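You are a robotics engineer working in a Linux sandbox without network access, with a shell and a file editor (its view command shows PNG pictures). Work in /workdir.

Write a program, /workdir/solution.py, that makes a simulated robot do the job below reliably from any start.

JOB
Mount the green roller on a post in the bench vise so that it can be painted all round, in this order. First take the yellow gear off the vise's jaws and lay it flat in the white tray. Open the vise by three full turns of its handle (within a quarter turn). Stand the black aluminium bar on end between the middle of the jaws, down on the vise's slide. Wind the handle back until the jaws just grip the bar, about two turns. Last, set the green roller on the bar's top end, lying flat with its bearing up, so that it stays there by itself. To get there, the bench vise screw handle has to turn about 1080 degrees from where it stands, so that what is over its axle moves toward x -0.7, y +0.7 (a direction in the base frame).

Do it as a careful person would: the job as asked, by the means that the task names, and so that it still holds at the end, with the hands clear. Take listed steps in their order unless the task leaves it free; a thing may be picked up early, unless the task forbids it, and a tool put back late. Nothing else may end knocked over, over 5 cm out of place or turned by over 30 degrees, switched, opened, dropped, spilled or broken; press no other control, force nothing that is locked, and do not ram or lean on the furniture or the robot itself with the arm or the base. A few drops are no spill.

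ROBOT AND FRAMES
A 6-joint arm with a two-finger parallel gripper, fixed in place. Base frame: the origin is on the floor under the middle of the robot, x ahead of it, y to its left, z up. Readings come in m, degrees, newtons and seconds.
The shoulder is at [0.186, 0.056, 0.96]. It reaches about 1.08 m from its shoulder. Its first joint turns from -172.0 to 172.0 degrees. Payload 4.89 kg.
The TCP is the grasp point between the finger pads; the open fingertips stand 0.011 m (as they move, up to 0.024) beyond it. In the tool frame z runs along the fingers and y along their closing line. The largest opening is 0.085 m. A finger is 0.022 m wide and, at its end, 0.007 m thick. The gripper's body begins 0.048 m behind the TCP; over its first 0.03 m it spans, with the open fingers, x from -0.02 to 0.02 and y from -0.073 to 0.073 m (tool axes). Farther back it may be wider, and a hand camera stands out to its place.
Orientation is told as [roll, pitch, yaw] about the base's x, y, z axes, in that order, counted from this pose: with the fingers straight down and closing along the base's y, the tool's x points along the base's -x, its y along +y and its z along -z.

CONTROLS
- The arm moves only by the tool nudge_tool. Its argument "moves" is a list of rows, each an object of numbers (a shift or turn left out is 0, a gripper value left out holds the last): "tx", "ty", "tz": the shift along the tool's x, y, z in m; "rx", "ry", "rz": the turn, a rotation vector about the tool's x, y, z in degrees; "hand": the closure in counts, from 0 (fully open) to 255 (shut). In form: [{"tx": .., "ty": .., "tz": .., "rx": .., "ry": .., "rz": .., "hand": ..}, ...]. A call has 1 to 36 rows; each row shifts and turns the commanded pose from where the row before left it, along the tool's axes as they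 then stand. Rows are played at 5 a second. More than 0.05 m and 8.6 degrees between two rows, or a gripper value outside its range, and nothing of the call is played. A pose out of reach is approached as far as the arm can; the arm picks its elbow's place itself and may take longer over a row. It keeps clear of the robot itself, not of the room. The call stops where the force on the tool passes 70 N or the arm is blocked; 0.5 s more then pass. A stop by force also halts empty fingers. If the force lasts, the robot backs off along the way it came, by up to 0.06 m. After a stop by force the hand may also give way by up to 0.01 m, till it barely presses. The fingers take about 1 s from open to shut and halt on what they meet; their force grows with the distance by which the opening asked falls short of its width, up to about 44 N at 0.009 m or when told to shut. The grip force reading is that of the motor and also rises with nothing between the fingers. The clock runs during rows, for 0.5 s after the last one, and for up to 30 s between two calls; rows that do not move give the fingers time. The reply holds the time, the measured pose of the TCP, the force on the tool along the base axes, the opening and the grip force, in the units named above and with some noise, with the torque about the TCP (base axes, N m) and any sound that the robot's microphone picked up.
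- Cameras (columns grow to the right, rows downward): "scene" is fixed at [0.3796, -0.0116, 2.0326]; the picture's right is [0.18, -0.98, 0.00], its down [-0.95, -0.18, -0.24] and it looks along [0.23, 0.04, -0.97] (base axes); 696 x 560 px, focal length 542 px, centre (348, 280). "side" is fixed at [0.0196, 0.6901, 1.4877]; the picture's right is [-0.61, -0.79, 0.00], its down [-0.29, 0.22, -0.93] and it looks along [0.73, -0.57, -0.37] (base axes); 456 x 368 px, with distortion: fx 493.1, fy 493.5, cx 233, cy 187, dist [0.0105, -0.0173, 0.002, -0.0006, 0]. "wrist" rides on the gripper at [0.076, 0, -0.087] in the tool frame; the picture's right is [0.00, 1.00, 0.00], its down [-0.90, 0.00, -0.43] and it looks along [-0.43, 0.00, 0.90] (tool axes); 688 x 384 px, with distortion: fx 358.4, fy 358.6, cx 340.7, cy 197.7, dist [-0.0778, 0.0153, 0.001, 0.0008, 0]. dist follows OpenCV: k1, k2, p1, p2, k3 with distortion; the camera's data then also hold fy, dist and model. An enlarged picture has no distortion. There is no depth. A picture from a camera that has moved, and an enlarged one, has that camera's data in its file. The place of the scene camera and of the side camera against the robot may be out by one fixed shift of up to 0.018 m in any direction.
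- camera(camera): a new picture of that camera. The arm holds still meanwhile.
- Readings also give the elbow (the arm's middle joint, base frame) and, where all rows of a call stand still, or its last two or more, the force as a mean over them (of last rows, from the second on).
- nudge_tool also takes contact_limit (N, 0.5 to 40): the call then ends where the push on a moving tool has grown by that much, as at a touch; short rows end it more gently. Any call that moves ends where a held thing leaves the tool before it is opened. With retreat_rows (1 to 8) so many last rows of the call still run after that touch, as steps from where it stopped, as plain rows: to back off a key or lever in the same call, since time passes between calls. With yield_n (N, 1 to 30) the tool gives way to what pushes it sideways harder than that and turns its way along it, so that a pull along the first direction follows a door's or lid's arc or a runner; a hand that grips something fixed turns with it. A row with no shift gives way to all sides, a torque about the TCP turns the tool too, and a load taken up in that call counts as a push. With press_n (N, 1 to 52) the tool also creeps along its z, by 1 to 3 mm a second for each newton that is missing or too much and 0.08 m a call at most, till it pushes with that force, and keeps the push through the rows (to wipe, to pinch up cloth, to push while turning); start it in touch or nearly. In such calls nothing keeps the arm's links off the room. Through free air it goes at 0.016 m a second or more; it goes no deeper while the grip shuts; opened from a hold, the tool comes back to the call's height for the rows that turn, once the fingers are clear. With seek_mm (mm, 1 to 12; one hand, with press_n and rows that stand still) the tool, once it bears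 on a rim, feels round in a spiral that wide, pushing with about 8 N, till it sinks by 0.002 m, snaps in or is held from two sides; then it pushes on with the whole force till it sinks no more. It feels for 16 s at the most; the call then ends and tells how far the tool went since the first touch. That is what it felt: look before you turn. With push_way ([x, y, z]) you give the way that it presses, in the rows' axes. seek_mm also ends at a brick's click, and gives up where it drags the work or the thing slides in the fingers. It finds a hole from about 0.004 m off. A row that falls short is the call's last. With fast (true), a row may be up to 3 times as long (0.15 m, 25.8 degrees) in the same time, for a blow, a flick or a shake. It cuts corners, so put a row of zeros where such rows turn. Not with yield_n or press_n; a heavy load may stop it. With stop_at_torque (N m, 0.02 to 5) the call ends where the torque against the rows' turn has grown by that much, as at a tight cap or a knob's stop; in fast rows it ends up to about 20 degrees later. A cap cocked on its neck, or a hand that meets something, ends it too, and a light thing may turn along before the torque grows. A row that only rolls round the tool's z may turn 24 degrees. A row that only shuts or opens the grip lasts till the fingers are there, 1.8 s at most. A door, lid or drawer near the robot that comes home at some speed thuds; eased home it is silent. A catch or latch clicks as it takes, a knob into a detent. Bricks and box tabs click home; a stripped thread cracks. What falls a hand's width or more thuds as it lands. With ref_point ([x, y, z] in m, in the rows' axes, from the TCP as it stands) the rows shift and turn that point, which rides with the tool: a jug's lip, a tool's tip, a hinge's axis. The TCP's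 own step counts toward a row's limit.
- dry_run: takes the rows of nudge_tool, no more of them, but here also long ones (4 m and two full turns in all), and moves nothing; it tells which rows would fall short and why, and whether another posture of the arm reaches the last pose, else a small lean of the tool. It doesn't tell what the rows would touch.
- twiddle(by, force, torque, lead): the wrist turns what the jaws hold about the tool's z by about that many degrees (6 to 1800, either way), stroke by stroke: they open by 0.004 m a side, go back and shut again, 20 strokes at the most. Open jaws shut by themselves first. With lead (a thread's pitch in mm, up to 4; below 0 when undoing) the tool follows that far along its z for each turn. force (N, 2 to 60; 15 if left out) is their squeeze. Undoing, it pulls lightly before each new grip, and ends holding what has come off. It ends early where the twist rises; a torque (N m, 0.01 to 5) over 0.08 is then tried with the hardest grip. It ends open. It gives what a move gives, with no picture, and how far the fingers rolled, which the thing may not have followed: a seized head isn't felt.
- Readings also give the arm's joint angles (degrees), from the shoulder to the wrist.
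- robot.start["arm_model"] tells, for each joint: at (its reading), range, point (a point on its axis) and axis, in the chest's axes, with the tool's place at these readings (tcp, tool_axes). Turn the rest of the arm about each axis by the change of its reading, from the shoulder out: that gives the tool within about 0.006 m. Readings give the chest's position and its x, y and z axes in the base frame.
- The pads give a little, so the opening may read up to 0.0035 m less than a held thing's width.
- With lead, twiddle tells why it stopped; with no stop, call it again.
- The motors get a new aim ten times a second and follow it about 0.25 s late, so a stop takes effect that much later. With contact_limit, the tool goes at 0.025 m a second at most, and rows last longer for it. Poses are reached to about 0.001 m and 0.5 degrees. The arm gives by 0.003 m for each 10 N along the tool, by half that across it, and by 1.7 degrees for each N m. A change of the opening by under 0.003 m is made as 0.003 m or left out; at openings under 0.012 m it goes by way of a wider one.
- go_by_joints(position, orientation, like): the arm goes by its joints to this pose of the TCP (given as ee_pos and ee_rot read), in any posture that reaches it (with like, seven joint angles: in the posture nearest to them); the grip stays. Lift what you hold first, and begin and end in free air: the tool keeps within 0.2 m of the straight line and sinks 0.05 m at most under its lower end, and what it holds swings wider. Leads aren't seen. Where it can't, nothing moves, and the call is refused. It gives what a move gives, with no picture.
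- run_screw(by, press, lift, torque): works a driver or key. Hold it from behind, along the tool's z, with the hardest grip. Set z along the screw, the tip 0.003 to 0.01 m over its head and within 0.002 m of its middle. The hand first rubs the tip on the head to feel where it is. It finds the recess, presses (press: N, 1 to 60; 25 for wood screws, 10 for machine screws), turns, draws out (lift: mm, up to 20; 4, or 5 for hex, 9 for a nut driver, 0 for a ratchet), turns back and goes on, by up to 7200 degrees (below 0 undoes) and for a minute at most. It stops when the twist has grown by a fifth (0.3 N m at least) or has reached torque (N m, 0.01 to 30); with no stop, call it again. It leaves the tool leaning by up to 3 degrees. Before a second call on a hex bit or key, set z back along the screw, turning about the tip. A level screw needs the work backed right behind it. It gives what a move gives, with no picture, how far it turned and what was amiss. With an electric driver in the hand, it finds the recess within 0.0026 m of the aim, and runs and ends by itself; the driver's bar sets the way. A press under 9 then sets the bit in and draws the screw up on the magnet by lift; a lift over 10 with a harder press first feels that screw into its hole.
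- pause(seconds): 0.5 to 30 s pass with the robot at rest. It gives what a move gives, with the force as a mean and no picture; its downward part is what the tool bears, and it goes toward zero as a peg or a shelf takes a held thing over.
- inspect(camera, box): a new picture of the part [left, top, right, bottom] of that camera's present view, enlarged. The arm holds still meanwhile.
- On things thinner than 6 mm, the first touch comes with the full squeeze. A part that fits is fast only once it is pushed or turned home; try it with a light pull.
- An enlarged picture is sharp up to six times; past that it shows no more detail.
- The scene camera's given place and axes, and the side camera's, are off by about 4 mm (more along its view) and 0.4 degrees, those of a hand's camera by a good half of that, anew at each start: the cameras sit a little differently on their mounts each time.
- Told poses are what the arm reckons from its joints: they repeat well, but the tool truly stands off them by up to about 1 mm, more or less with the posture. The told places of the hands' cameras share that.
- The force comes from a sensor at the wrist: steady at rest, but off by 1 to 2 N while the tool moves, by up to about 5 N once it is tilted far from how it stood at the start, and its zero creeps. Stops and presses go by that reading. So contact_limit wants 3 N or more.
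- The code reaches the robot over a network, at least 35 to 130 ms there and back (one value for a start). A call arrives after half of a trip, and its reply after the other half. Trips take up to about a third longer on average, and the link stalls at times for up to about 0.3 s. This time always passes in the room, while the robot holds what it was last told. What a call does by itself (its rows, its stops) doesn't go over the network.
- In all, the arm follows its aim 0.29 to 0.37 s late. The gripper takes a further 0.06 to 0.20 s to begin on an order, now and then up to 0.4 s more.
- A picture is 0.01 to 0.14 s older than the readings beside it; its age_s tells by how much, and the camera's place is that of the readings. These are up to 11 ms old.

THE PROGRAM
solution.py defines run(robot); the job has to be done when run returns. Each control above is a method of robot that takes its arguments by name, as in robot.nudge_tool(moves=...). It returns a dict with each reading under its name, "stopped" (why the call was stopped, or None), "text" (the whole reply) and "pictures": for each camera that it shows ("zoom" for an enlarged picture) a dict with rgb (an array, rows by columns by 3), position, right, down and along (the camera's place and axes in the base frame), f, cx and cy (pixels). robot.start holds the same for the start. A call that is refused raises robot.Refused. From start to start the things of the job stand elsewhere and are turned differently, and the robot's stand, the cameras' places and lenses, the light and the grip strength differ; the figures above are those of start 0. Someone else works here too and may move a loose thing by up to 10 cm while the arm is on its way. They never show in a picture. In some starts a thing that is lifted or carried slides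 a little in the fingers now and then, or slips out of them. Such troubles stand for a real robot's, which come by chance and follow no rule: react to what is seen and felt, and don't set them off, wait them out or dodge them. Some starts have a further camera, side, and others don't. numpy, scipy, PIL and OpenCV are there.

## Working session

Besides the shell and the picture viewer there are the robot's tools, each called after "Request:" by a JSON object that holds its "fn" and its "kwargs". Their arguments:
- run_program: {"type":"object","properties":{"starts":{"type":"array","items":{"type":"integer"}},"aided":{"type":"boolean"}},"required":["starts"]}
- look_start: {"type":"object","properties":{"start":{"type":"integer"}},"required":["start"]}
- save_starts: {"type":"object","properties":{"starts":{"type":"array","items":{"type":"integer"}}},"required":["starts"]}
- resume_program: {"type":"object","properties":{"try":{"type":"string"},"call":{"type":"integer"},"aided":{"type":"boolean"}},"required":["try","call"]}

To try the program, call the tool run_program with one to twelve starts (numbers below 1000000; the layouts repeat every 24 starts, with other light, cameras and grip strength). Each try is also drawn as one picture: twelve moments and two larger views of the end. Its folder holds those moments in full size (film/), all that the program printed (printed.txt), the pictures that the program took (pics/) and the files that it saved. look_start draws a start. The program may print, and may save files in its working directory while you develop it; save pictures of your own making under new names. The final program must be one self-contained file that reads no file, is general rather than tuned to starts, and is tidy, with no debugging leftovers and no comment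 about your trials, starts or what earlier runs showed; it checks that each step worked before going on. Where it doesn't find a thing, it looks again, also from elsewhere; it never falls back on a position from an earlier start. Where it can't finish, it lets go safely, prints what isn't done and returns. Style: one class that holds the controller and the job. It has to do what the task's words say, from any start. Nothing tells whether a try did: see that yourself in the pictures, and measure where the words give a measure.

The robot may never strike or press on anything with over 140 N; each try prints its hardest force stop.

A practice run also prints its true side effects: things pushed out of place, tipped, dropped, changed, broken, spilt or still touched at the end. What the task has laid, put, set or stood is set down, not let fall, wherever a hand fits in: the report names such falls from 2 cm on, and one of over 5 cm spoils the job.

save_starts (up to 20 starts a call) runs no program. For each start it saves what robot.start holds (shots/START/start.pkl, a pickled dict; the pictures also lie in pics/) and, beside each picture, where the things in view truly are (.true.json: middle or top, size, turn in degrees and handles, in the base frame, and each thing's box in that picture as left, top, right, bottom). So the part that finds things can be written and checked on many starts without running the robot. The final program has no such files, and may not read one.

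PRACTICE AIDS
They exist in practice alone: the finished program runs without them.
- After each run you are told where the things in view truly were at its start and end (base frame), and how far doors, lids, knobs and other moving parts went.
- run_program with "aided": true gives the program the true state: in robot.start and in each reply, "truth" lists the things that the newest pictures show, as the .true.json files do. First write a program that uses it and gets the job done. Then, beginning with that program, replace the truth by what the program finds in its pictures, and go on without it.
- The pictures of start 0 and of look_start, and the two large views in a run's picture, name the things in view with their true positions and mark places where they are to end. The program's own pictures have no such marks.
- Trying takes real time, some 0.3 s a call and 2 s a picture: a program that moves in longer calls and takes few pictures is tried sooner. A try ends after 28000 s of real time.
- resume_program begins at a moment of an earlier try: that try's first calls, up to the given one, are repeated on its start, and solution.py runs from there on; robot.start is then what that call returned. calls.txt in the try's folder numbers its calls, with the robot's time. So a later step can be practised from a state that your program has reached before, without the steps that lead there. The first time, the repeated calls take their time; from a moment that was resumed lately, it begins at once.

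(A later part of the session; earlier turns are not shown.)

```bash
cd /workdir && cat src/a_head.py src/b_geom.py
```

```text
"""Mount the green roller on a post in the bench vise.

Poses are 4 x 4 matrices in the vise frame: its origin lies on the floor under the
middle of the fixed jaw's face, x runs along the screw toward the handle, y toward
the back of the bench and z up.  Lengths are in m and angles in degrees.
"""
import itertools

import cv2
import numpy as np
from scipy.ndimage import map_coordinates
from scipy.optimize import least_squares
from scipy.spatial.transform import Rotation


class ViseJob:
    """The controller and the job."""

    # The arm.
    UPPER_ARM, FOREARM, SIDE_STEP, WRIST, TOOL = 0.425, 0.392, 0.134, 0.100, 0.242
    JOINTS = [0, 1, 3, 4, 5, 6]
    JOINT_LOW = np.array([-160.0, -25.0, 9.0, -60.0, 14.0, -171.0])
    JOINT_HIGH = np.array([160.0, 105.0, 152.0, 265.0, 160.0, 171.0])
    FINGERS_DOWN = np.diag([-1.0, 1.0, -1.0, 1.0])
    FULL_OPENING = 0.085
    CAMERA_AT, CAMERA_AIM = np.array([0.076, 0.0, -0.087]), np.array([-0.431, 0.0, 0.902])

    # The vise and the things.
    BENCH_Z, SLIDE_Z, AXLE_Z, JAW_Z = 0.885, 0.965, 0.970, 1.042
    PITCH, PLATE = 0.004, 0.0055
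    HANDLE_X, FINGER_LAG = 0.071, 12.0
    HANDLE_LENGTH, CRANK_RADIUS = 0.140, 0.090
    BAR_LENGTH, BAR_WIDTH = 0.120, 0.020
    GEAR_RADIUS, GEAR_DISC, GEAR_HEIGHT, HUB_RADIUS, TOOTH_DEPTH = 0.026, 0.008, 0.018, 0.009, 0.004
    ROLLER_RADIUS, ROLLER_HEIGHT, BEARING_TOP = 0.025, 0.016, 0.0225
    BEARING_RINGS = (0.011, 0.0087, 0.006, 0.00365)
    TRAY_HALF, TRAY_HEIGHT, TRAY_FLOOR = np.array([0.065, 0.055]), 0.040, 0.004
    GOOD_FIT = {"vise": 0.42, "tray": 0.72, "gear": 0.5, "roller": 0.5, "bar": 0.38, "pads": 0.8}

    # What stands fixed round the vise, as (name, lowest corner, highest corner).
    FIXTURES = [
        ("bench", (-1.10, -0.056, 0.0), (0.055, 0.70, BENCH_Z)),
        ("vise", (-0.125, -0.055, BENCH_Z), (0.023, 0.055, 0.925)),
        ("vise", (-0.138, -0.030, 0.920), (-0.018, 0.030, 0.983)),
        ("vise", (-0.080, -0.030, 0.970), (-0.025, 0.030, 1.036)),
        ("vise", (-0.040, -0.030, 1.010), (0.0, 0.030, JAW_Z)),
        ("vise", (-0.0055, -0.045, 1.017), (0.0, 0.045, JAW_Z)),
        ("printer", (-0.396, 0.079, BENCH_Z), (-0.070, 0.55, 0.927)),
        ("printer", (-0.309, 0.074, 0.920), (-0.291, 0.10, 0.938)),
        ("printer", (-0.189, 0.074, 0.920), (-0.171, 0.10, 0.938)),
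        ("printer", (-0.352, 0.096, 0.920), (-0.122, 0.38, 0.970)),
        ("printer", (-0.550, 0.230, BENCH_Z), (0.010, 0.45, 1.36)),
        ("printer", (-0.315, 0.195, 1.05), (-0.240, 0.24, 1.20)),
        ("printer", (-0.550, 0.150, 1.17), (-0.270, 0.24, 1.33)),
        ("printer", (-1.00, 0.085, BENCH_Z), (-0.541, 0.55, 1.48)),
        ("printer", (-0.550, 0.100, 1.33), (-0.470, 0.55, 1.42)),
        ("chair", (-0.75, -0.57, 0.0), (-0.31, -0.42, 0.96)),
        ("chair", (-0.75, -0.50, 0.0), (-0.28, 0.0, 0.58)),
        ("floor", (0.05, -0.15, 0.0), (0.80, 0.70, 0.68)),
        ("wall", (-1.50, -1.50, 0.0), (-1.08, 0.70, 2.5)),
        ("wall", (-1.50, 0.60, 0.0), (1.50, 0.90, 2.5)),
    ]
    # The parts that the screw moves, with x counted from the moving jaw's face.
    SLIDING_PARTS = [
        ("vise", (-0.2175, -0.017, 0.929), (0.020, 0.017, SLIDE_Z)),
        ("vise", (0.0, -0.045, 1.017), (0.0055, 0.045, JAW_Z)),
        ("vise", (0.0, -0.030, 1.005), (0.042, 0.030, JAW_Z)),
        ("vise", (0.016, -0.030, 0.918), (0.058, 0.030, 1.010)),
        ("vise", (0.050, -0.022, 0.948), (0.084, 0.022, 0.992)),
    ]

    def __init__(self, robot):
        self.robot = robot
        self.reading = robot.start
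        self.shoulder = np.add(robot.start["chest position"], robot.start["arm_model"]["point"][0])
        self.vise = np.eye(4)       # the vise frame in the base frame
        self.first_gap = 0.016      # between the jaws, before the handle is turned
        self.handle_angle = 0.0     # from hanging down, rising as the vise opens
        self.style = None           # how the hand stands to push the handle round
        self.things = {}            # name: pose of the middle of its underside (bar: of its middle)
        self.held = None            # (name, its pose in the tool frame)
        self.upset = set()          # the names of things that may no longer lie level
        self.gear_on_hub = False    # whether the gear lies upside down
        self.post = None            # the middle of the bar's top end, once it stands
        self.vantages = []          # where the tool has stood for a look
        self.mounts = {"wrist": np.eye(4), "scene": np.eye(4)}      # corrections of the cameras' told poses
        self.random = np.random.default_rng(0)

    # ------------------------------------------------------------------ geometry

    @staticmethod
    def turn(axis, degrees):
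        """Turns about x (0), y (1) or z (2); an array of angles gives a stack of poses."""
        angle = np.radians(degrees)
        pose = np.tile(np.eye(4), np.shape(angle) + (1, 1))
        i, j = (axis + 1) % 3, (axis + 2) % 3
        pose[..., i, i] = pose[..., j, j] = np.cos(angle)
        pose[..., j, i] = np.sin(angle)
        pose[..., i, j] = -np.sin(angle)
        return pose

    @staticmethod
    def shift(x=0.0, y=0.0, z=0.0):
        """A shift; arrays give a stack of poses."""
        step = np.stack(np.broadcast_arrays(x, y, z), -1)
        pose = np.tile(np.eye(4), step.shape[:-1] + (1, 1))
        pose[..., :3, 3] = step
        return pose

    def motion(self, move, spin):
        """Poses from shifts and rotation vectors."""
        pose = self.shift(*np.moveaxis(move, -1, 0))
        pose[..., :3, :3] = Rotation.from_rotvec(spin, degrees=True).as_matrix()
        return pose

    @staticmethod
    def apply(pose, points):
        return np.asarray(points) @ np.swapaxes(pose[..., :3, :3], -1, -2) + pose[..., None, :3, 3]

    @staticmethod
    def grid(*ranges):
        """All combinations of values from the ranges, as one array for each range."""
        return np.array(list(itertools.product(*ranges)), float).T

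    @staticmethod
    def wrap(degrees, period=360.0):
        return (degrees + period / 2) % period - period / 2

    @staticmethod
    def yaw(pose, axis=0):
        return np.degrees(np.arctan2(pose[..., 1, axis], pose[..., 0, axis]))

    @staticmethod
    def difference(a, b):
        """The shift and the rotation vector that lead from pose a to pose b, in a's axes."""
        step = np.linalg.inv(a) @ b
        return step[..., :3, 3], Rotation.from_matrix(step[..., :3, :3]).as_rotvec(degrees=True)

    def attitude(self, heading, tilt):
        """Level fingers that lean from straight down toward the camera's side, which faces `heading`."""
        return self.turn(2, np.add(heading, 180.0)) @ self.turn(1, tilt) @ self.FINGERS_DOWN

    def line(self, corners, step=0.02, turn_step=6.0):
        """Poses along straight lines through the corners, without the first."""
        poses = []
        for a, b in zip(corners, corners[1:]):
            move, spin = self.difference(a, b)
            count = int(max(np.linalg.norm(move) / step, np.linalg.norm(spin) / turn_step)) + 1
            share = np.linspace(0, 1, count + 1)[1:, None]
            poses.extend(a @ self.motion(share * move, share * spin))
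        return np.array(poses)

    # ---------------------------------------------------------------- kinematics

    @property
    def tool_in_base(self):
        roll, pitch, yaw = self.reading["ee_rot"]
        return (self.shift(*self.reading["ee_pos"]) @ self.turn(2, yaw) @ self.turn(1, pitch)
                @ self.turn(0, roll) @ self.FINGERS_DOWN)

    @property
    def tool(self):
        return np.linalg.inv(self.vise) @ self.tool_in_base

    @property
    def joints(self):
        return np.array(self.reading["joint angles"], float)[self.JOINTS]

    @property
    def arm_base(self):
        return np.linalg.inv(self.vise) @ self.shift(*self.shoulder)

    def links(self, joints):
        """The frames of upper arm, forearm, first and second wrist link, and of the tool."""
        q = np.moveaxis(np.asarray(joints, float), -1, 0)
        upper = self.arm_base @ self.turn(2, q[0]) @ self.turn(1, q[1])
        fore = upper @ self.shift(z=self.UPPER_ARM) @ self.turn(1, q[2])
        wrist = fore @ self.shift(y=self.SIDE_STEP, z=self.FOREARM) @ self.turn(1, -q[3])
        hand = wrist @ self.shift(self.WRIST) @ self.turn(0, 90 - q[4])
        tool = hand @ self.shift(z=-self.TOOL) @ self.turn(2, -q[5]) @ self.FINGERS_DOWN
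        return upper, fore, wrist, hand, tool

    def solve_joints(self, poses):
        """Joint angles (elbow up) for tool poses, and whether each can be reached."""
        tool = np.linalg.inv(self.arm_base) @ poses
        x, y = np.moveaxis(tool[..., :2, 3] - self.TOOL * tool[..., :2, 2], -1, 0)
        side = np.arcsin(np.minimum(self.SIDE_STEP / np.hypot(x, y), 1))
        swing = self.wrap(np.degrees(np.arctan2(y, x) - side))
        hand = self.turn(2, -swing) @ tool @ self.FINGERS_DOWN @ self.shift(z=self.TOOL)
        pitch = np.degrees(np.arctan2(hand[..., 0, 2], hand[..., 2, 2]))
        bend = np.degrees(np.arcsin(np.clip(hand[..., 1, 2], -1, 1)))
        roll = -self.yaw(self.turn(0, bend) @ self.turn(1, -pitch) @ hand)
        ahead = hand[..., 0, 3] - self.WRIST * np.cos(np.radians(pitch))
        up = hand[..., 2, 3] + self.WRIST * np.sin(np.radians(pitch))
        a, b = self.UPPER_ARM, self.FOREARM
        elbow = np.arccos(np.clip((ahead ** 2 + up ** 2 - a * a - b * b) / (2 * a * b), -1, 1))
        lean = np.degrees(np.arctan2(ahead, up) - np.arctan2(b * np.sin(elbow), a + b * np.cos(elbow)))
        elbow = np.degrees(elbow)
        q = np.stack([swing, lean, elbow, (lean + elbow - pitch + 76) % 360 - 76, bend + 90, roll], -1)
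        return q, ((q > self.JOINT_LOW) & (q < self.JOINT_HIGH)).all(-1) & (self.off_mast(q) > 0)

    def off_mast(self, joints):
        """How far the first joint may swing before the arm meets the mast on its stand, or the mast's head."""
        swing, lean, elbow = np.moveaxis(joints[..., :3], -1, 0)
        wrist = self.UPPER_ARM * np.cos(np.radians(lean)) + self.FOREARM * np.cos(np.radians(lean + elbow))
        least = np.maximum(np.interp(lean, (25, 30, 40, 45, 50, 60), (-107, -110, -114, -119, -127, -148)),
                           np.interp(wrist, (0.49, 0.53, 0.62), (-150, -85, -65)))
        return np.minimum(swing - least, np.interp(lean, (-20, -10, 20), (75, 87, 124)) - swing)

    def strain(self, joints):
        """A cost that rises as joints near their limits."""
        spares = [joints - self.JOINT_LOW, self.JOINT_HIGH - joints, self.off_mast(joints)[..., None]]
        return 2 * np.exp(-np.concatenate(spares, -1).clip(0) / 6).sum(-1)

    # ---------------------------------------------------------------- collisions

    def gap_at(self, handle_angle):
        return self.first_gap + self.PITCH * handle_angle / 360

    @property
    def jaw_gap(self):
        return self.gap_at(self.handle_angle)

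    @staticmethod
    def beads(rods):
        """Rows of (x, y, z, radius) that fill rods given as (end, end, radius)."""
        rows = []
        for a, b, radius in rods:
            count = int(np.linalg.norm(np.subtract(b, a)) / max(1.2 * radius, 0.006)) + 2
            rows.append(np.c_[np.linspace(a, b, count), np.full(count, radius)])
        return np.vstack(rows)

    @staticmethod
    def fingertip(opening):
        """How far the fingertips stand beyond the TCP."""
        return 0.024 - 0.013 * ((opening - 0.009) / 0.076) ** 2

    def hand_beads(self, opening):
        """The fingers, their links, the body and the camera, in the tool frame."""
        y, tip = opening / 2, self.fingertip(opening)
        knuckle = (0.056 + min(0.007, 0.16 * opening), -0.064 - 0.3 * opening)
        rods = [((x, y + 0.0035, tip - 0.0035), (x, y + 0.0035, tip - 0.034), 0.0035)
                for x in (-0.0075, 0, 0.0075)]
        for s in (-1, 1):
            rods += [((0.0045 * s, y + 0.0095, tip - 0.010), (0.0045 * s, y + 0.0095, tip - 0.036), 0.0035),
                     ((0.008 * s, y + 0.008, tip - 0.046), (0.008 * s, y + 0.022, tip - 0.054), 0.0075),
                     ((0.007 * s, y + 0.022, tip - 0.054), (0.007 * s, *knuckle), 0.008),
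                     ((0.013 * s, y + 0.007, tip - 0.044), (0.013 * s, 0.013, -0.080), 0.007)]
        rods += [((0, *knuckle), (0, 0.030, -0.095), 0.012), ((0, 0.012, -0.064), (0, 0.024, -0.085), 0.017)]
        finger = self.beads(rods)
        body = self.beads([((0, 0, -0.125), (0, 0, -0.20), 0.046),
                           ((-0.048, -0.022, -0.089), (-0.048, 0.022, -0.089), 0.011),
                           ((-0.045, -0.020, -0.113), (-0.045, 0.020, -0.113), 0.016),
                           ((0.081, -0.005, -0.100), (0.081, 0.005, -0.100), 0.024)])
        return np.vstack([finger, finger * (1, -1, 1, 1), body])

    def disc(self, name):
        """The radius of the gear or the roller, and the heights of its rim's lower and upper edge."""
        if name == "roller":
            return self.ROLLER_RADIUS, 0.0, self.ROLLER_HEIGHT
        low = (self.GEAR_HEIGHT - self.GEAR_DISC) * self.gear_on_hub
        return self.GEAR_RADIUS, low, low + self.GEAR_DISC

    def width(self, name):
        """The width of a thing where it is gripped: the gear is taken by its hub, if that is on top."""
        if name == "bar":
            return self.BAR_WIDTH
        return 2 * (self.HUB_RADIUS if name == "gear" and not self.gear_on_hub else self.disc(name)[0])

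    def thing_beads(self, name):
        if name == "bar":
            end = self.BAR_LENGTH / 2 - 0.005
            return self.beads([((-end, y, z), (end, y, z), 0.006)
                               for y in (-0.005, 0.005) for z in (-0.005, 0.005)])
        radius, low, high = self.disc(name)
        half = (high - low) / 2
        ring = self.apply(self.turn(2, np.arange(0, 360, 20)), [(radius - half, 0, low + half)])[:, 0]
        return np.c_[np.vstack([ring, (0, 0, half)]), np.full(len(ring) + 1, half)]

    def arm_beads(self, frames):
        """The beads of each arm link for the frames that `links` gives, with room to spare."""
        side = self.SIDE_STEP
        shapes = [[((0, side, 0.1), (0, side, self.UPPER_ARM), 0.072)],
                  [((0, side, 0), (0, 0, 0), 0.075), ((0, 0.007, 0), (0, 0.007, self.FOREARM), 0.058)],
                  [((0, -side - 0.01, 0), (0, 0, 0), 0.06), ((-0.02, 0, 0), (self.WRIST, 0, 0), 0.06)],
                  [((0, 0, 0.02), (0, 0, -0.06), 0.058)]]
        return [self.place(frame, self.beads(rods)) for frame, rods in zip(frames, shapes)]

    def place(self, poses, beads):
        points = self.apply(poses, beads[:, :3])
        return np.concatenate([points, np.broadcast_to(beads[:, 3:], points.shape[:-1] + (1,))], -1)

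    def obstacles(self, skip=()):
        """Boxes as (pose, lowest corner, highest corner)."""
        boxes = [(name, np.eye(4), low, high) for name, low, high in self.FIXTURES]
        boxes += [(name, self.shift(self.jaw_gap), low, high) for name, low, high in self.SLIDING_PARTS]
        handle = self.shift(self.jaw_gap + self.HANDLE_X, 0, self.AXLE_Z) @ self.turn(0, self.handle_angle)
        boxes.append(("handle", handle, (-0.008, -0.008, -self.HANDLE_LENGTH - 0.005), (0.008, 0.008, 0.025)))
        for name, pose in self.things.items():
            if name == "tray":
                (x, y), top, wall = self.TRAY_HALF, self.TRAY_HEIGHT, 0.004
                boxes += [(name, pose @ self.turn(2, angle), (a - wall, -b, 0), (a, b, top))
                          for angle, a, b in ((0, x, y), (90, y, x), (180, x, y), (270, y, x))]
            elif name == "bar":
                half = np.array([self.BAR_LENGTH, self.BAR_WIDTH, self.BAR_WIDTH]) / 2
                boxes.append((name, pose, -half, half))
            else:
                radius, _, top = self.disc(name)
                boxes += [(name, pose @ self.turn(2, angle), (-radius, -0.42 * radius, 0), (radius, 0.42 * radius, top))
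                          for angle in (0, 45, 90, 135)]
                boxes.append((name, pose, (-0.01, -0.01, 0), (0.01, 0.01, self.BEARING_TOP)))
        return [box[1:] for box in boxes if box[0] not in skip]

    def overhangs(self, beads, skip):
        """For each obstacle, how far the beads' middles lie outside it along each of its axes, and its top."""
        points = np.ascontiguousarray(beads.reshape(-1, 4)[:, :3].T, np.float32)
        for pose, low, high in self.obstacles(skip):
            axes, half = pose[:3, :3], np.subtract(high, low) / 2
            middle = np.add(low, high) / 2 + pose[:3, 3] @ axes
            outside = np.float32(axes.T) @ points
            outside -= np.float32(middle[:, None])
            np.abs(outside, out=outside)
            outside -= np.float32(half[:, None])
            yield np.maximum(outside, 0, out=outside), axes, axes[2] @ middle + np.abs(axes[2]) @ half

    def distance(self, beads, skip=()):
        """How far each set of beads stays from the obstacles."""
        squares = np.inf
        for outside, _, _ in self.overhangs(beads, skip):
            squares = np.minimum(squares, np.einsum("ij,ij->j", outside, outside))
        return (np.sqrt(squares).reshape(beads.shape[:-1]) - beads[..., 3]).min(-1)

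    def rise_needed(self, beads, skip=()):
        """How far each set of beads must be raised to pass over what lies below or just beside it."""
        heights, radii = beads.reshape(-1, 4)[:, 2:].T
        ground = np.zeros(len(heights))
        for outside, axes, top in self.overhangs(beads, skip):
            aside = np.linalg.norm(outside[np.abs(axes[2]) < 0.1], axis=0)
            ground[(aside < radii + 0.007) & (ground < top)] = top
        return (ground + radii - heights).reshape(beads.shape[:-1]).max(-1)

    def clearance(self, joints, opening, held=None, skip=()):
        """How far arm, hand and load stay from the room and from the robot's own body."""
        frames = self.links(joints)
        hand = self.hand_beads(opening)
        if held:
            hand = np.vstack([hand, self.place(held[1], self.thing_beads(held[0]))])
            skip = (*skip, held[0])
        arm = self.arm_beads(frames)
        room = self.distance(np.concatenate([*arm, self.place(frames[-1], hand)], -2), skip)
        ball = self.place(frames[-1], np.array([(0, 0, -0.045, 0.085), (0.07, 0, -0.10, 0.035)]))
        column = self.place(self.arm_base + 0 * frames[0], self.beads([((0, 0, 0), (0, 0, -0.3), 0.12)]))
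        body = np.concatenate([arm[0], arm[1], column], -2)
        apart = np.linalg.norm(ball[..., :, None, :3] - body[..., None, :, :3], axis=-1)
        own = (apart - ball[..., :, None, 3] - body[..., None, :, 3]).min((-1, -2))
        return np.minimum(room, own + 0.02)

    def room_at(self, poses, opening, held=None, skip=()):
        """The clearance at tool poses; -1 where they are out of reach."""
        joints, reached = self.solve_joints(poses)
        room = np.full(reached.shape, -1.0)
        if reached.any():
            room[reached] = self.clearance(joints[reached], opening, held, skip)
        return room

    def room_along(self, poses, opening, held=None, skip=()):
        """The least clearance along a path; -1 if the arm cannot follow it smoothly."""
        joints, reached = self.solve_joints(poses)
        if not reached.all() or (len(poses) > 1 and np.abs(np.diff(joints, axis=0)).max() > 30):
            return -1.0
        return self.clearance(joints, opening, held, skip).min()
```

```bash
cd /workdir && cat src/e_see.py
```

```text
    # -------------------------------------------------------------------- seeing

    def look(self, camera="wrist"):
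        """A new picture, with maps of how much each pixel looks like each thing; the robot itself is blanked."""
        view = dict(self.robot.camera(camera=camera)["pictures"][camera], camera=camera, pose=np.eye(4))
        view["pose"][:3] = np.transpose([view[key] for key in ("right", "down", "along", "position")])
        view["mount"] = np.linalg.inv(self.tool_in_base) @ view["pose"]
        red, green, blue = cv2.split(cv2.GaussianBlur(np.float32(view["rgb"]) / 255, (0, 0), 0.7))
        total = red + green + blue + 0.1
        light = total / np.percentile(total, 85)
        yellow = np.clip(12 * (green - blue - np.abs(red - green)) / total - 0.6, 0, 1)
        size = int(0.006 * view["f"] / max(view["position"][2] - self.BENCH_Z, 0.12)) * 2 + 3
        thin_lines = cv2.morphologyEx(light, cv2.MORPH_TOPHAT, np.ones((size, size)))
        thin_lines += 0.5 * cv2.morphologyEx(np.minimum(light, 1.2), cv2.MORPH_GRADIENT, np.ones((3, 3)))
        view["maps"] = {"gear": 2 * yellow,
                        "roller": np.clip(20 * (green - np.maximum(red, blue)) / total - 0.6, 0, 2) * (1 - yellow),
                        "bar": -2.5 * np.log(light),
                        "shade": -2 * light,
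                        "vise": np.where(yellow < 0.3, 2.5 * np.log(blue + 0.05), np.nan),
                        "tray": np.where(light > 0.4, 15 * thin_lines, np.nan)}
        beads = [self.place(self.tool, self.hand_beads(self.opening))]
        beads = np.vstack(beads + self.arm_beads(self.links(self.joints)) * (camera != "wrist"))
        depths = self.apply(np.linalg.inv(self.eye(view)), beads[:, :3])[:, 2]
        hidden = np.zeros(light.shape, np.uint8)
        for pixel, radius, depth in zip(self.project(view, beads[:, :3]), beads[:, 3], depths):
            if depth > radius + 0.02:
                cv2.circle(hidden, tuple(map(int, pixel)), int(view["f"] * (radius + 0.001) / depth) + 1, 1, -1)
        for likeness in view["maps"].values():
            likeness[hidden > 0] = np.nan
        view["maps"]["pads"] = 4 * np.log(total - 0.07)
        return view

    def eye(self, view):
        return np.linalg.inv(self.vise) @ view["pose"] @ self.mounts[view["camera"]]

    def project(self, view, points):
        """The pixels at which points appear; far outside the picture for points behind the camera."""
        local = self.apply(np.linalg.inv(self.eye(view)), points)
        x, y = np.moveaxis(local[..., :2] / np.maximum(local[..., 2:], 1e-4), -1, 0).clip(-3, 3)
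        k1, k2, p1, p2, k3 = view.get("dist", np.zeros(5))
        r = np.minimum(x * x + y * y, 2)
        gain = 1 + r * (k1 + r * (k2 + r * k3))
        x, y = x * gain + 2 * p1 * x * y + p2 * (r + 2 * x * x), y * gain + p1 * (r + 2 * y * y) + 2 * p2 * x * y
        return np.stack([view["cx"] + view["f"] * x, view["cy"] + view.get("fy", view["f"]) * y], -1) - 0.5

    def sample(self, view, name, points):
        """How much each point looks like the named thing; not a number where it is not seen."""
        column, row = np.moveaxis(self.project(view, points), -1, 0)
        return map_coordinates(view["maps"][name], [row, column], order=1, cval=np.nan)

    def in_sight(self, eyes, points, name):
        """Whether nothing but the named thing stands between each point and the camera's pose."""
        rays = eyes[..., :3, 3] - points
        rays /= np.linalg.norm(rays, axis=1)[:, None]
        track = points[..., None, :] + np.geomspace(0.005, 0.2, 14)[:, None] * rays[:, None]
        return self.distance(np.pad(track, ((0, 0), (0, 0), (0, 1))), (name,)) > 0

    @staticmethod
    def edges(segments, spacing=0.002):
        """An outline: rows of (point, normal) along segments given as (end, end, normal)."""
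        rows = []
        for a, b, normal in segments:
            count = int(np.linalg.norm(np.subtract(b, a)) / spacing) + 1
            points = a + np.outer(np.arange(0.5, count) / count, np.subtract(b, a))
            rows.append(np.c_[points, np.tile(normal / np.linalg.norm(normal), (count, 1))])
        return np.vstack(rows)

    def rectangle(self, middle, half, corner, spacing=0.002):
        """The outline of a level rectangle without its corners."""
        (x, y), (inner_x, inner_y) = half, np.subtract(half, corner)
        outline = self.edges([((s * x, -inner_y, 0), (s * x, inner_y, 0), (s, 0, 0)) for s in (-1, 1)]
                             + [((-inner_x, s * y, 0), (inner_x, s * y, 0), (0, s, 0)) for s in (-1, 1)], spacing)
        return outline + (*middle, 0, 0, 0)

    def vise_outline(self):
        """The edges of the bright anvil and of the bench top."""
        anvil = self.rectangle((-0.1094, 0, 0.9826), (0.0263, 0.0253), 0.004, 0.0015)
        bench = self.edges([((-0.55, -0.0506, self.BENCH_Z), (-0.13, -0.0506, self.BENCH_Z), (0, -1, 0)),
                            ((0.049, 0.06, self.BENCH_Z), (0.049, 0.28, self.BENCH_Z), (1, 0, 0))], 0.005)
        return np.vstack([anvil, bench])

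    def plate_outline(self):
        """The edges of the fixed jaw plate's bright top."""
        return self.rectangle((-self.PLATE / 2, 0, self.JAW_Z - 0.0005), (self.PLATE / 2, 0.045), 0.0025)

    def pad_outline(self):
        """The edges of the grey sides of the open fingers, in the tool frame."""
        side, heel, inner, outer = 0.0106, -0.0256, 0.0440, 0.0494
        return self.edges([segment for s in (-1, 1) for segment in (
            ((side, s * inner, heel), (side, s * inner, 0.008), (0, -s, 0)),
            ((side, s * outer, heel), (side, s * outer, -0.002), (0, s, 0)),
            ((side - 0.0042, s * inner, heel), (side - 0.0042, s * (outer - 0.001), heel), (-1, 0, 0)))], 0.001)

    def bearing_outline(self):
        """The edges between the dark and the bright rings of the roller's bearing, with normals toward the bright."""
        ring = self.turn(2, np.arange(0, 360, 12))[:, :3, 0]
        return np.vstack([np.c_[radius * ring + (0, 0, self.BEARING_TOP), side * ring]
                          for radius, side in zip(self.BEARING_RINGS, (-1, 1, -1, 1))])

    def outline(self, name, view, pose):
        """The silhouette of a thing in its own frame; of the tray, the rim, with normals that point inward."""
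        if name == "tray":
            return self.rectangle((0, 0, self.TRAY_HEIGHT), self.TRAY_HALF - 0.0014, 0.012) * (1, 1, 1, -1, -1, 1)
        if name == "bar":
            corners = np.array(list(itertools.product((-0.5, 0.5), repeat=3)))
            corners *= self.BAR_LENGTH, self.BAR_WIDTH, self.BAR_WIDTH
        else:
            radius, *heights = self.disc(name)
            radius -= self.TOOTH_DEPTH / 2 * (name == "gear")
            corners = self.apply(self.turn(2, np.arange(0, 360, 10)), [(radius, 0, z) for z in heights]).reshape(-1, 3)
        pixels = np.float32(self.project(view, self.apply(pose, corners)))
        hull = corners[cv2.convexHull(pixels, returnPoints=False)[:, 0]]
        eye = (np.linalg.inv(pose) @ self.eye(view))[:3, 3]
        ends = np.roll(hull, -1, 0)
        normals = np.cross(ends - hull, eye - hull)
        normals *= np.sign(((hull - corners.mean(0)) * normals).sum(1))[:, None]
        outline = self.edges(zip(hull, ends, normals))
        if name == "roller" and eye[2] > self.BEARING_TOP:
            outline = np.vstack([outline, self.bearing_outline()[:30]])
        return outline[self.in_sight(self.eye(view), self.apply(pose, outline[:, :3]) + (0, 0, 0.002), name)]

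    def contrast(self, view, name, outline, poses, width):
        """For each pose and outline point, how much more the inside looks like the thing than the outside."""
        depth = np.linalg.norm(self.apply(poses.reshape(-1, 4, 4)[0], outline[:1, :3]) - self.eye(view)[:3, 3])
        step = max(width, depth / view["f"]) * outline[:, 3:]
        inner, outer = (self.sample(view, name, self.apply(poses, outline[:, :3] + side * step))
                        for side in ((0, 2) if name == "tray" else (-1, 1)))
        return np.tanh(inner - outer)

    def fit(self, views, name, pose, steps, outline=None, count=2):
        """Climb from the pose to where the outline fits best; gives that pose and how well it fits, up to 1.

        The steps, `count` to each side and then ever finer, lead along x, y, z and about x, y, z of the thing.
        """
        grid = self.grid(*(step * np.arange(-count, count + 1) if step else [0] for step in steps)).T
        width = first_width = 1.5 * max(steps[:3])
        while width > 0.0002:
            outlines = [self.outline(name, view, pose) if outline is None else outline for view in views]
            poses = pose @ self.motion(grid[:, :3], grid[:, 3:])
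            scores = sum(np.nansum(self.contrast(view, name, edges, poses, width), -1)
                         for view, edges in zip(views, outlines))
            pose = poses[np.argmax(scores - 1e-3 * np.abs(grid).sum(1))]
            grid, width = 0.6 * grid, 0.6 * width
        found = np.concatenate([self.contrast(view, name, edges, pose, first_width)
                                for view, edges in zip(views, outlines)])
        return pose, float(np.nansum(found) / max(np.isfinite(found).sum(), 0.6 * len(found)))

    def nearest_edges(self, view, name, outline, pose, reach):
        """For outline points with an edge within `reach` pixels: the points, the edges' pixels and weighted normals."""
        pixels, beside = (self.project(view, self.apply(pose, outline[:, :3] + step * outline[:, 3:]))
                          for step in (0, 1e-4))
        normals = (beside - pixels) / np.linalg.norm(beside - pixels, axis=1)[:, None].clip(1e-9)
        offsets = np.arange(-reach - 1, reach + 1.1, 0.5)
        column, row = np.moveaxis(pixels[:, None] + offsets[:, None] * normals[:, None], -1, 0)
        profiles = map_coordinates(view["maps"][name], [row, column], order=1, cval=np.nan)
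        falls, offsets = np.nan_to_num(profiles[:, :-4] - profiles[:, 4:]), offsets[2:-2]
        peaks = (falls * np.exp(-0.5 * (offsets / reach) ** 2)).argmax(1)
        tops = falls[np.arange(len(falls)), peaks]
        around = np.abs(offsets - offsets[peaks, None]) <= 1.5
        weights = (falls - 0.5 * tops[:, None]).clip(1e-9) * around
        found = (tops > (0.1 if name == "shade" else 0.6)) & (falls != 0).all(1, where=around)
        edges = pixels + normals * (weights @ offsets / weights.sum(1))[:, None]
        return outline[found, :3], edges[found], (normals * np.tanh(2 * tops)[:, None])[found]

    def snap(self, views, name, pose, spread, pivot=(0, 0, 0), reaches=(8, 5, 3, 3)):
        """Move a thing's outline onto the edges in the pictures, with as little change of its pose as will do.

        The spread tells how far it may well have gone along and about its x, y and z, turning about the pivot.
        """
        def moved(shares):
            move, spin = np.split(shares * spread, 2, -1)
            return pose @ self.motion(move + pivot, spin) @ self.shift(*np.negative(pivot))

        shares = np.zeros(6)
        for reach in np.repeat(reaches, 3):
            poses = moved(shares + 0.01 * np.eye(7, 6, -1))
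            misfits = []
            for view in views:
                silhouette = self.outline(name, view, poses[0])
                marks = {"shade": silhouette} if name == "bar" else {name: silhouette, "shade": self.bearing_outline()}
                for likeness, outline in marks.items():
                    points, edges, normals = self.nearest_edges(view, likeness, outline, poses[0], reach)
                    misfits.append(((self.project(view, self.apply(poses, points)) - edges) * normals).sum(-1))
            misfit, *tried = np.hstack(misfits)
            slopes = (tried - misfit) / 0.01
            weighted = slopes / (0.5 + (misfit / (0.3 * reach)) ** 2)
            shares -= np.linalg.solve(weighted @ slopes.T + 3 * np.eye(6), weighted @ misfit + 3 * shares)
        return moved(shares)

    def spot_vise(self, view):
        """The pose of the vise, from the yellow gear on its jaws and the edges round it, and how well it fits."""
        _, _, sizes, middles = cv2.connectedComponentsWithStats(np.uint8(view["maps"]["gear"] > 1))
        eye, outline = self.eye(view), self.vise_outline()
        dx, dy, spin = np.array(list(itertools.product(*[np.arange(-0.015, 0.016, 0.005)] * 2, range(0, 360, 3)))).T
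        fits = [(np.eye(4), 0.0)]
        for blob in 1 + np.argsort(-sizes[1:, cv2.CC_STAT_AREA])[:3]:
            ray = eye[:3, :3] @ np.append((middles[blob] - (view["cx"], view["cy"])) / view["f"], 1)
            x, y, _ = eye[:3, 3] + ray * (self.JAW_Z + self.GEAR_DISC - eye[2, 3]) / ray[2]
            poses = self.shift(x + dx, y + dy) @ self.turn(2, spin)
            best = poses[np.nansum(self.contrast(view, "vise", outline, poses, 0.006), -1).argmax()]
            fits.append(self.fit([view], "vise", best, (0.003, 0.003, 0, 0, 0, 1.0), outline))
        return max(fits, key=lambda fit: fit[1])

    def locate_camera(self, views):
        """Shift the hand's camera so that the open fingers show where they are; whether they were made out."""
        eye = self.tool_in_base @ views[0]["mount"]
        views = [dict(view, pose=eye) for view in views]
        seen, quality = self.fit(views, "pads", self.tool, (0.001, 0.001, 0.0015, 0, 0, 0), self.pad_outline(), 6)
        if quality > self.GOOD_FIT["pads"]:
            self.mounts["wrist"] = np.linalg.inv(eye) @ self.tool_in_base @ np.linalg.inv(self.vise @ seen) @ eye
        return quality > self.GOOD_FIT["pads"]

    def calibrate(self, views):
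        """Settle the vise's pose, and how the hand's camera sits on its mount, from differently turned views."""
        play = 0.0002 if self.locate_camera(views) else 0.002
        spread = np.array([0.02, 0.02, 2.0, play, play, 2 * play, 0.3, 0.3, 0.3])
        outline, first, mount = np.vstack([self.vise_outline(), self.plate_outline()]), self.vise, self.mounts["wrist"]
        marks, pivot = outline[::8, :3], self.shift(*np.linalg.inv(views[0]["mount"])[:3, 3])

        def adopt(shares):
            x = shares * spread
            self.vise = first @ self.shift(x[0], x[1]) @ self.turn(2, x[2])
            self.mounts["wrist"] = mount @ pivot @ self.motion(x[3:6], x[6:]) @ np.linalg.inv(pivot)

        def misfit(shares):
            adopt(shares)
            apart = [(self.project(view, marks) - pixels)[shown].ravel() for view, (pixels, shown) in zip(views, seen)]
            return np.concatenate([*apart, 2 * shares])

        for step in (0.003, 0.001, 0.0005):
            fits = [self.fit([view], "vise", np.eye(4), (step, step, step / 2, 0, 0, 200 * step),
                             outline[self.in_sight(self.eye(view), outline[:, :3], "gear")]) for view in views]
            seen = [(self.project(view, self.apply(pose, marks)), np.isfinite(self.sample(view, "vise", marks)))
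                    for view, (pose, _) in zip(views, fits)]
            adopt(least_squares(misfit, np.zeros(9)).x)
        return min(quality for _, quality in fits)

    def measure_gap(self, view):
        """The gap between the jaws, from the bright tops of their plates as seen from above."""
        places = np.arange(-0.004, 0.05, 0.0001)
        scores = np.nansum(self.contrast(view, "vise", self.plate_outline(), self.shift(places), 0.001), 1)
        fixed, moving = (places[part][scores[part].argmax()] for part in (places < 0.004, places > 0.012))
        return moving - fixed - self.PLATE

    def measure_post(self, view):
        """The pose of the bar as it stands on the slide, and how well its sides and its top end fit."""
        pose = self.fit([view], "bar", self.standing_bar(90), (0, 0.001, 0, 0, 0, 0))[0]
        top, half, away = -self.BAR_LENGTH / 2, self.BAR_WIDTH / 2, -np.sign(self.eye(view)[1, 3])
        top_edges = self.edges([((top, -half, z), (top, half, z), (0, 0, away)) for z in (-half, half)], 0.001)
        return self.fit([view], "bar", pose, (0, 0, 0.0005, 0, 0, 0), top_edges, 24)

    def measure_load(self, view):
        """The pose of the bar or the roller in the hand, where it can slide along the pads and turn between them."""
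        name, grip = self.held
        noted, pads = self.tool @ grip, self.apply(np.linalg.inv(grip), [(0, 0, 0.015)])[0]
        spread = np.array([0.003, 0.001, 0.003, 0, 6, 1])
        if name == "bar":
            return self.snap([view], name, noted, spread, pads, (12, 8, 5, 3, 3))

        def match(pose):
            rings = self.contrast(view, "shade", self.bearing_outline(), pose, 0.0005)
            rim = self.contrast(view, name, self.outline(name, view, pose), pose, 0.0005)
            return np.nanmean(rings) + np.nanmean(rim) - np.linalg.norm(self.difference(noted, pose)[1]) / 500

        rough = [self.fit([view], name, noted @ self.turn(1, lean), (0.002, 0, 0.002, 0, 0, 0), count=7)[0]
                 for lean in range(-32, 33, 8)]
        return max((self.snap([view], name, pose, spread, pads, (3, 2)) for pose in rough), key=match)

    def resting_places(self, name):
        """Points at which a thing may lie: on the bench, and a disc also in the tray, on the vise or on the post."""
        tops = [(self.BENCH_Z + self.BAR_WIDTH / 2 * (name == "bar"), (-0.95, 0.049), (-0.05, 0.23))]
        if name in ("gear", "roller"):
            tops += [(self.SLIDE_Z, (self.jaw_gap - 0.2175, -0.15), (-0.017, 0.017)),
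                     (0.983, (-0.136, -0.10), (-0.025, 0.025)),
                     (self.JAW_Z, (-0.025, self.jaw_gap + 0.025), (-0.045, 0.045))]
            if self.post is not None:
                x, y, z = self.post
                tops.append((z, (x - 0.008, x + 0.009), (y - 0.008, y + 0.009)))
        points = np.vstack([self.grid(np.arange(*xs, 0.004), np.arange(*ys, 0.004), [z]).T for z, xs, ys in tops])
        if name != "tray" and "tray" in self.things:
            points[self.in_tray(points), 2] += self.TRAY_FLOOR
        return points

    def in_tray(self, points):
        local = self.apply(np.linalg.inv(self.things["tray"]), points)
        return (np.abs(local) < (*self.TRAY_HALF, self.TRAY_HEIGHT)).all(-1)

    def search(self, name, view):
        """The pose of a thing that lies anywhere in the picture, and how well it fits."""
        points = self.resting_places(name)
        if name == "tray":
            outline, width, spins = self.outline(name, view, None)[::6], 0.004, np.arange(0, 180, 5)
            body = np.array([(0, 0, 0.03, 0.045)])
            points = points[np.isfinite(self.sample(view, name, points))]
        elif name == "bar":
            outline, width, spins = self.rectangle((0, 0, 0), (0.062, 0.013), 0.005, 0.008), 0.010, np.arange(0, 180, 8)
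            body = self.beads([((-0.05, 0, 0), (0.05, 0, 0), 0.009)])
            points = points[self.sample(view, name, points) > 0.8]
        else:
            ring = self.turn(2, np.arange(0, 360, 20))[:, :3, 0]
            outline, width, spins = np.c_[0.026 * ring + (0, 0, 0.006), ring], 0.009, [0]
            body = np.array([(0, 0, 0.023, 0.02)])
            points = points[self.sample(view, name, points[:, None] + 0.016 * ring[::3] + (0, 0, 0.008)).mean(1) > 1]
        skip = ("bench", name) if name == "bar" else ("bench", *self.things)

        def freedom(poses):
            return np.interp(self.distance(self.place(poses, body), skip), (-0.005, 0.0, 0.012), (0, 0.6, 1))

        points = points[self.distance(self.place(self.shift(*points.T), body[len(body) // 2][None]), skip) > -0.003]
        top = self.TRAY_HEIGHT if name == "tray" else 0.02
        points = points[self.in_sight(self.eye(view), points + (0, 0, top), name)]
        if len(points) == 0:
            return None, 0.0
        poses = (self.shift(*points.T)[:, None] @ self.turn(2, spins)).reshape(-1, 4, 4)
        scores = np.nansum(self.contrast(view, name, outline, poses, width), 1)
        best = np.argsort(-scores)[:3000]
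        poses = poses[best[np.argsort(-scores[best] * freedom(poses[best]))]]
        fits = []
        while len(poses) and len(fits) < 3:
            fits.append(self.refine(name, [view], poses[0]))
            poses = poses[np.linalg.norm(poses[:, :3, 3] - poses[0, :3, 3], axis=1) > 0.02]
        pose, quality = max(fits, key=lambda fit: fit[1] * freedom(fit[0]))
        supported = np.linalg.norm(points - pose[:3, 3], axis=1).min() < 0.006
        return pose, quality * (supported and freedom(pose) > 0)

    def refine(self, name, views, pose):
        steps = np.array([0.002, 0.002, 0, 0, 0, 2.0 * (name in ("bar", "tray"))])
        pose, quality = self.fit(views, name, pose, steps)
        if name == "bar":
            groove = self.rectangle((0, 0, self.BAR_WIDTH / 2), (self.BAR_LENGTH / 2, 0.0032), 0.003)
            for fine, count in (((0, 0.0006, 0, 0, 0, 0.6), 12), ((0.0006, 0, 0, 0, 0, 0), 50)):
                outline = np.vstack([self.outline(name, views[0], pose), groove])
                pose, quality = self.fit(views, name, pose, fine, outline, count)
            pose = self.snap(views, name, pose, steps / 2, reaches=(2, 2))
        return pose, quality
```

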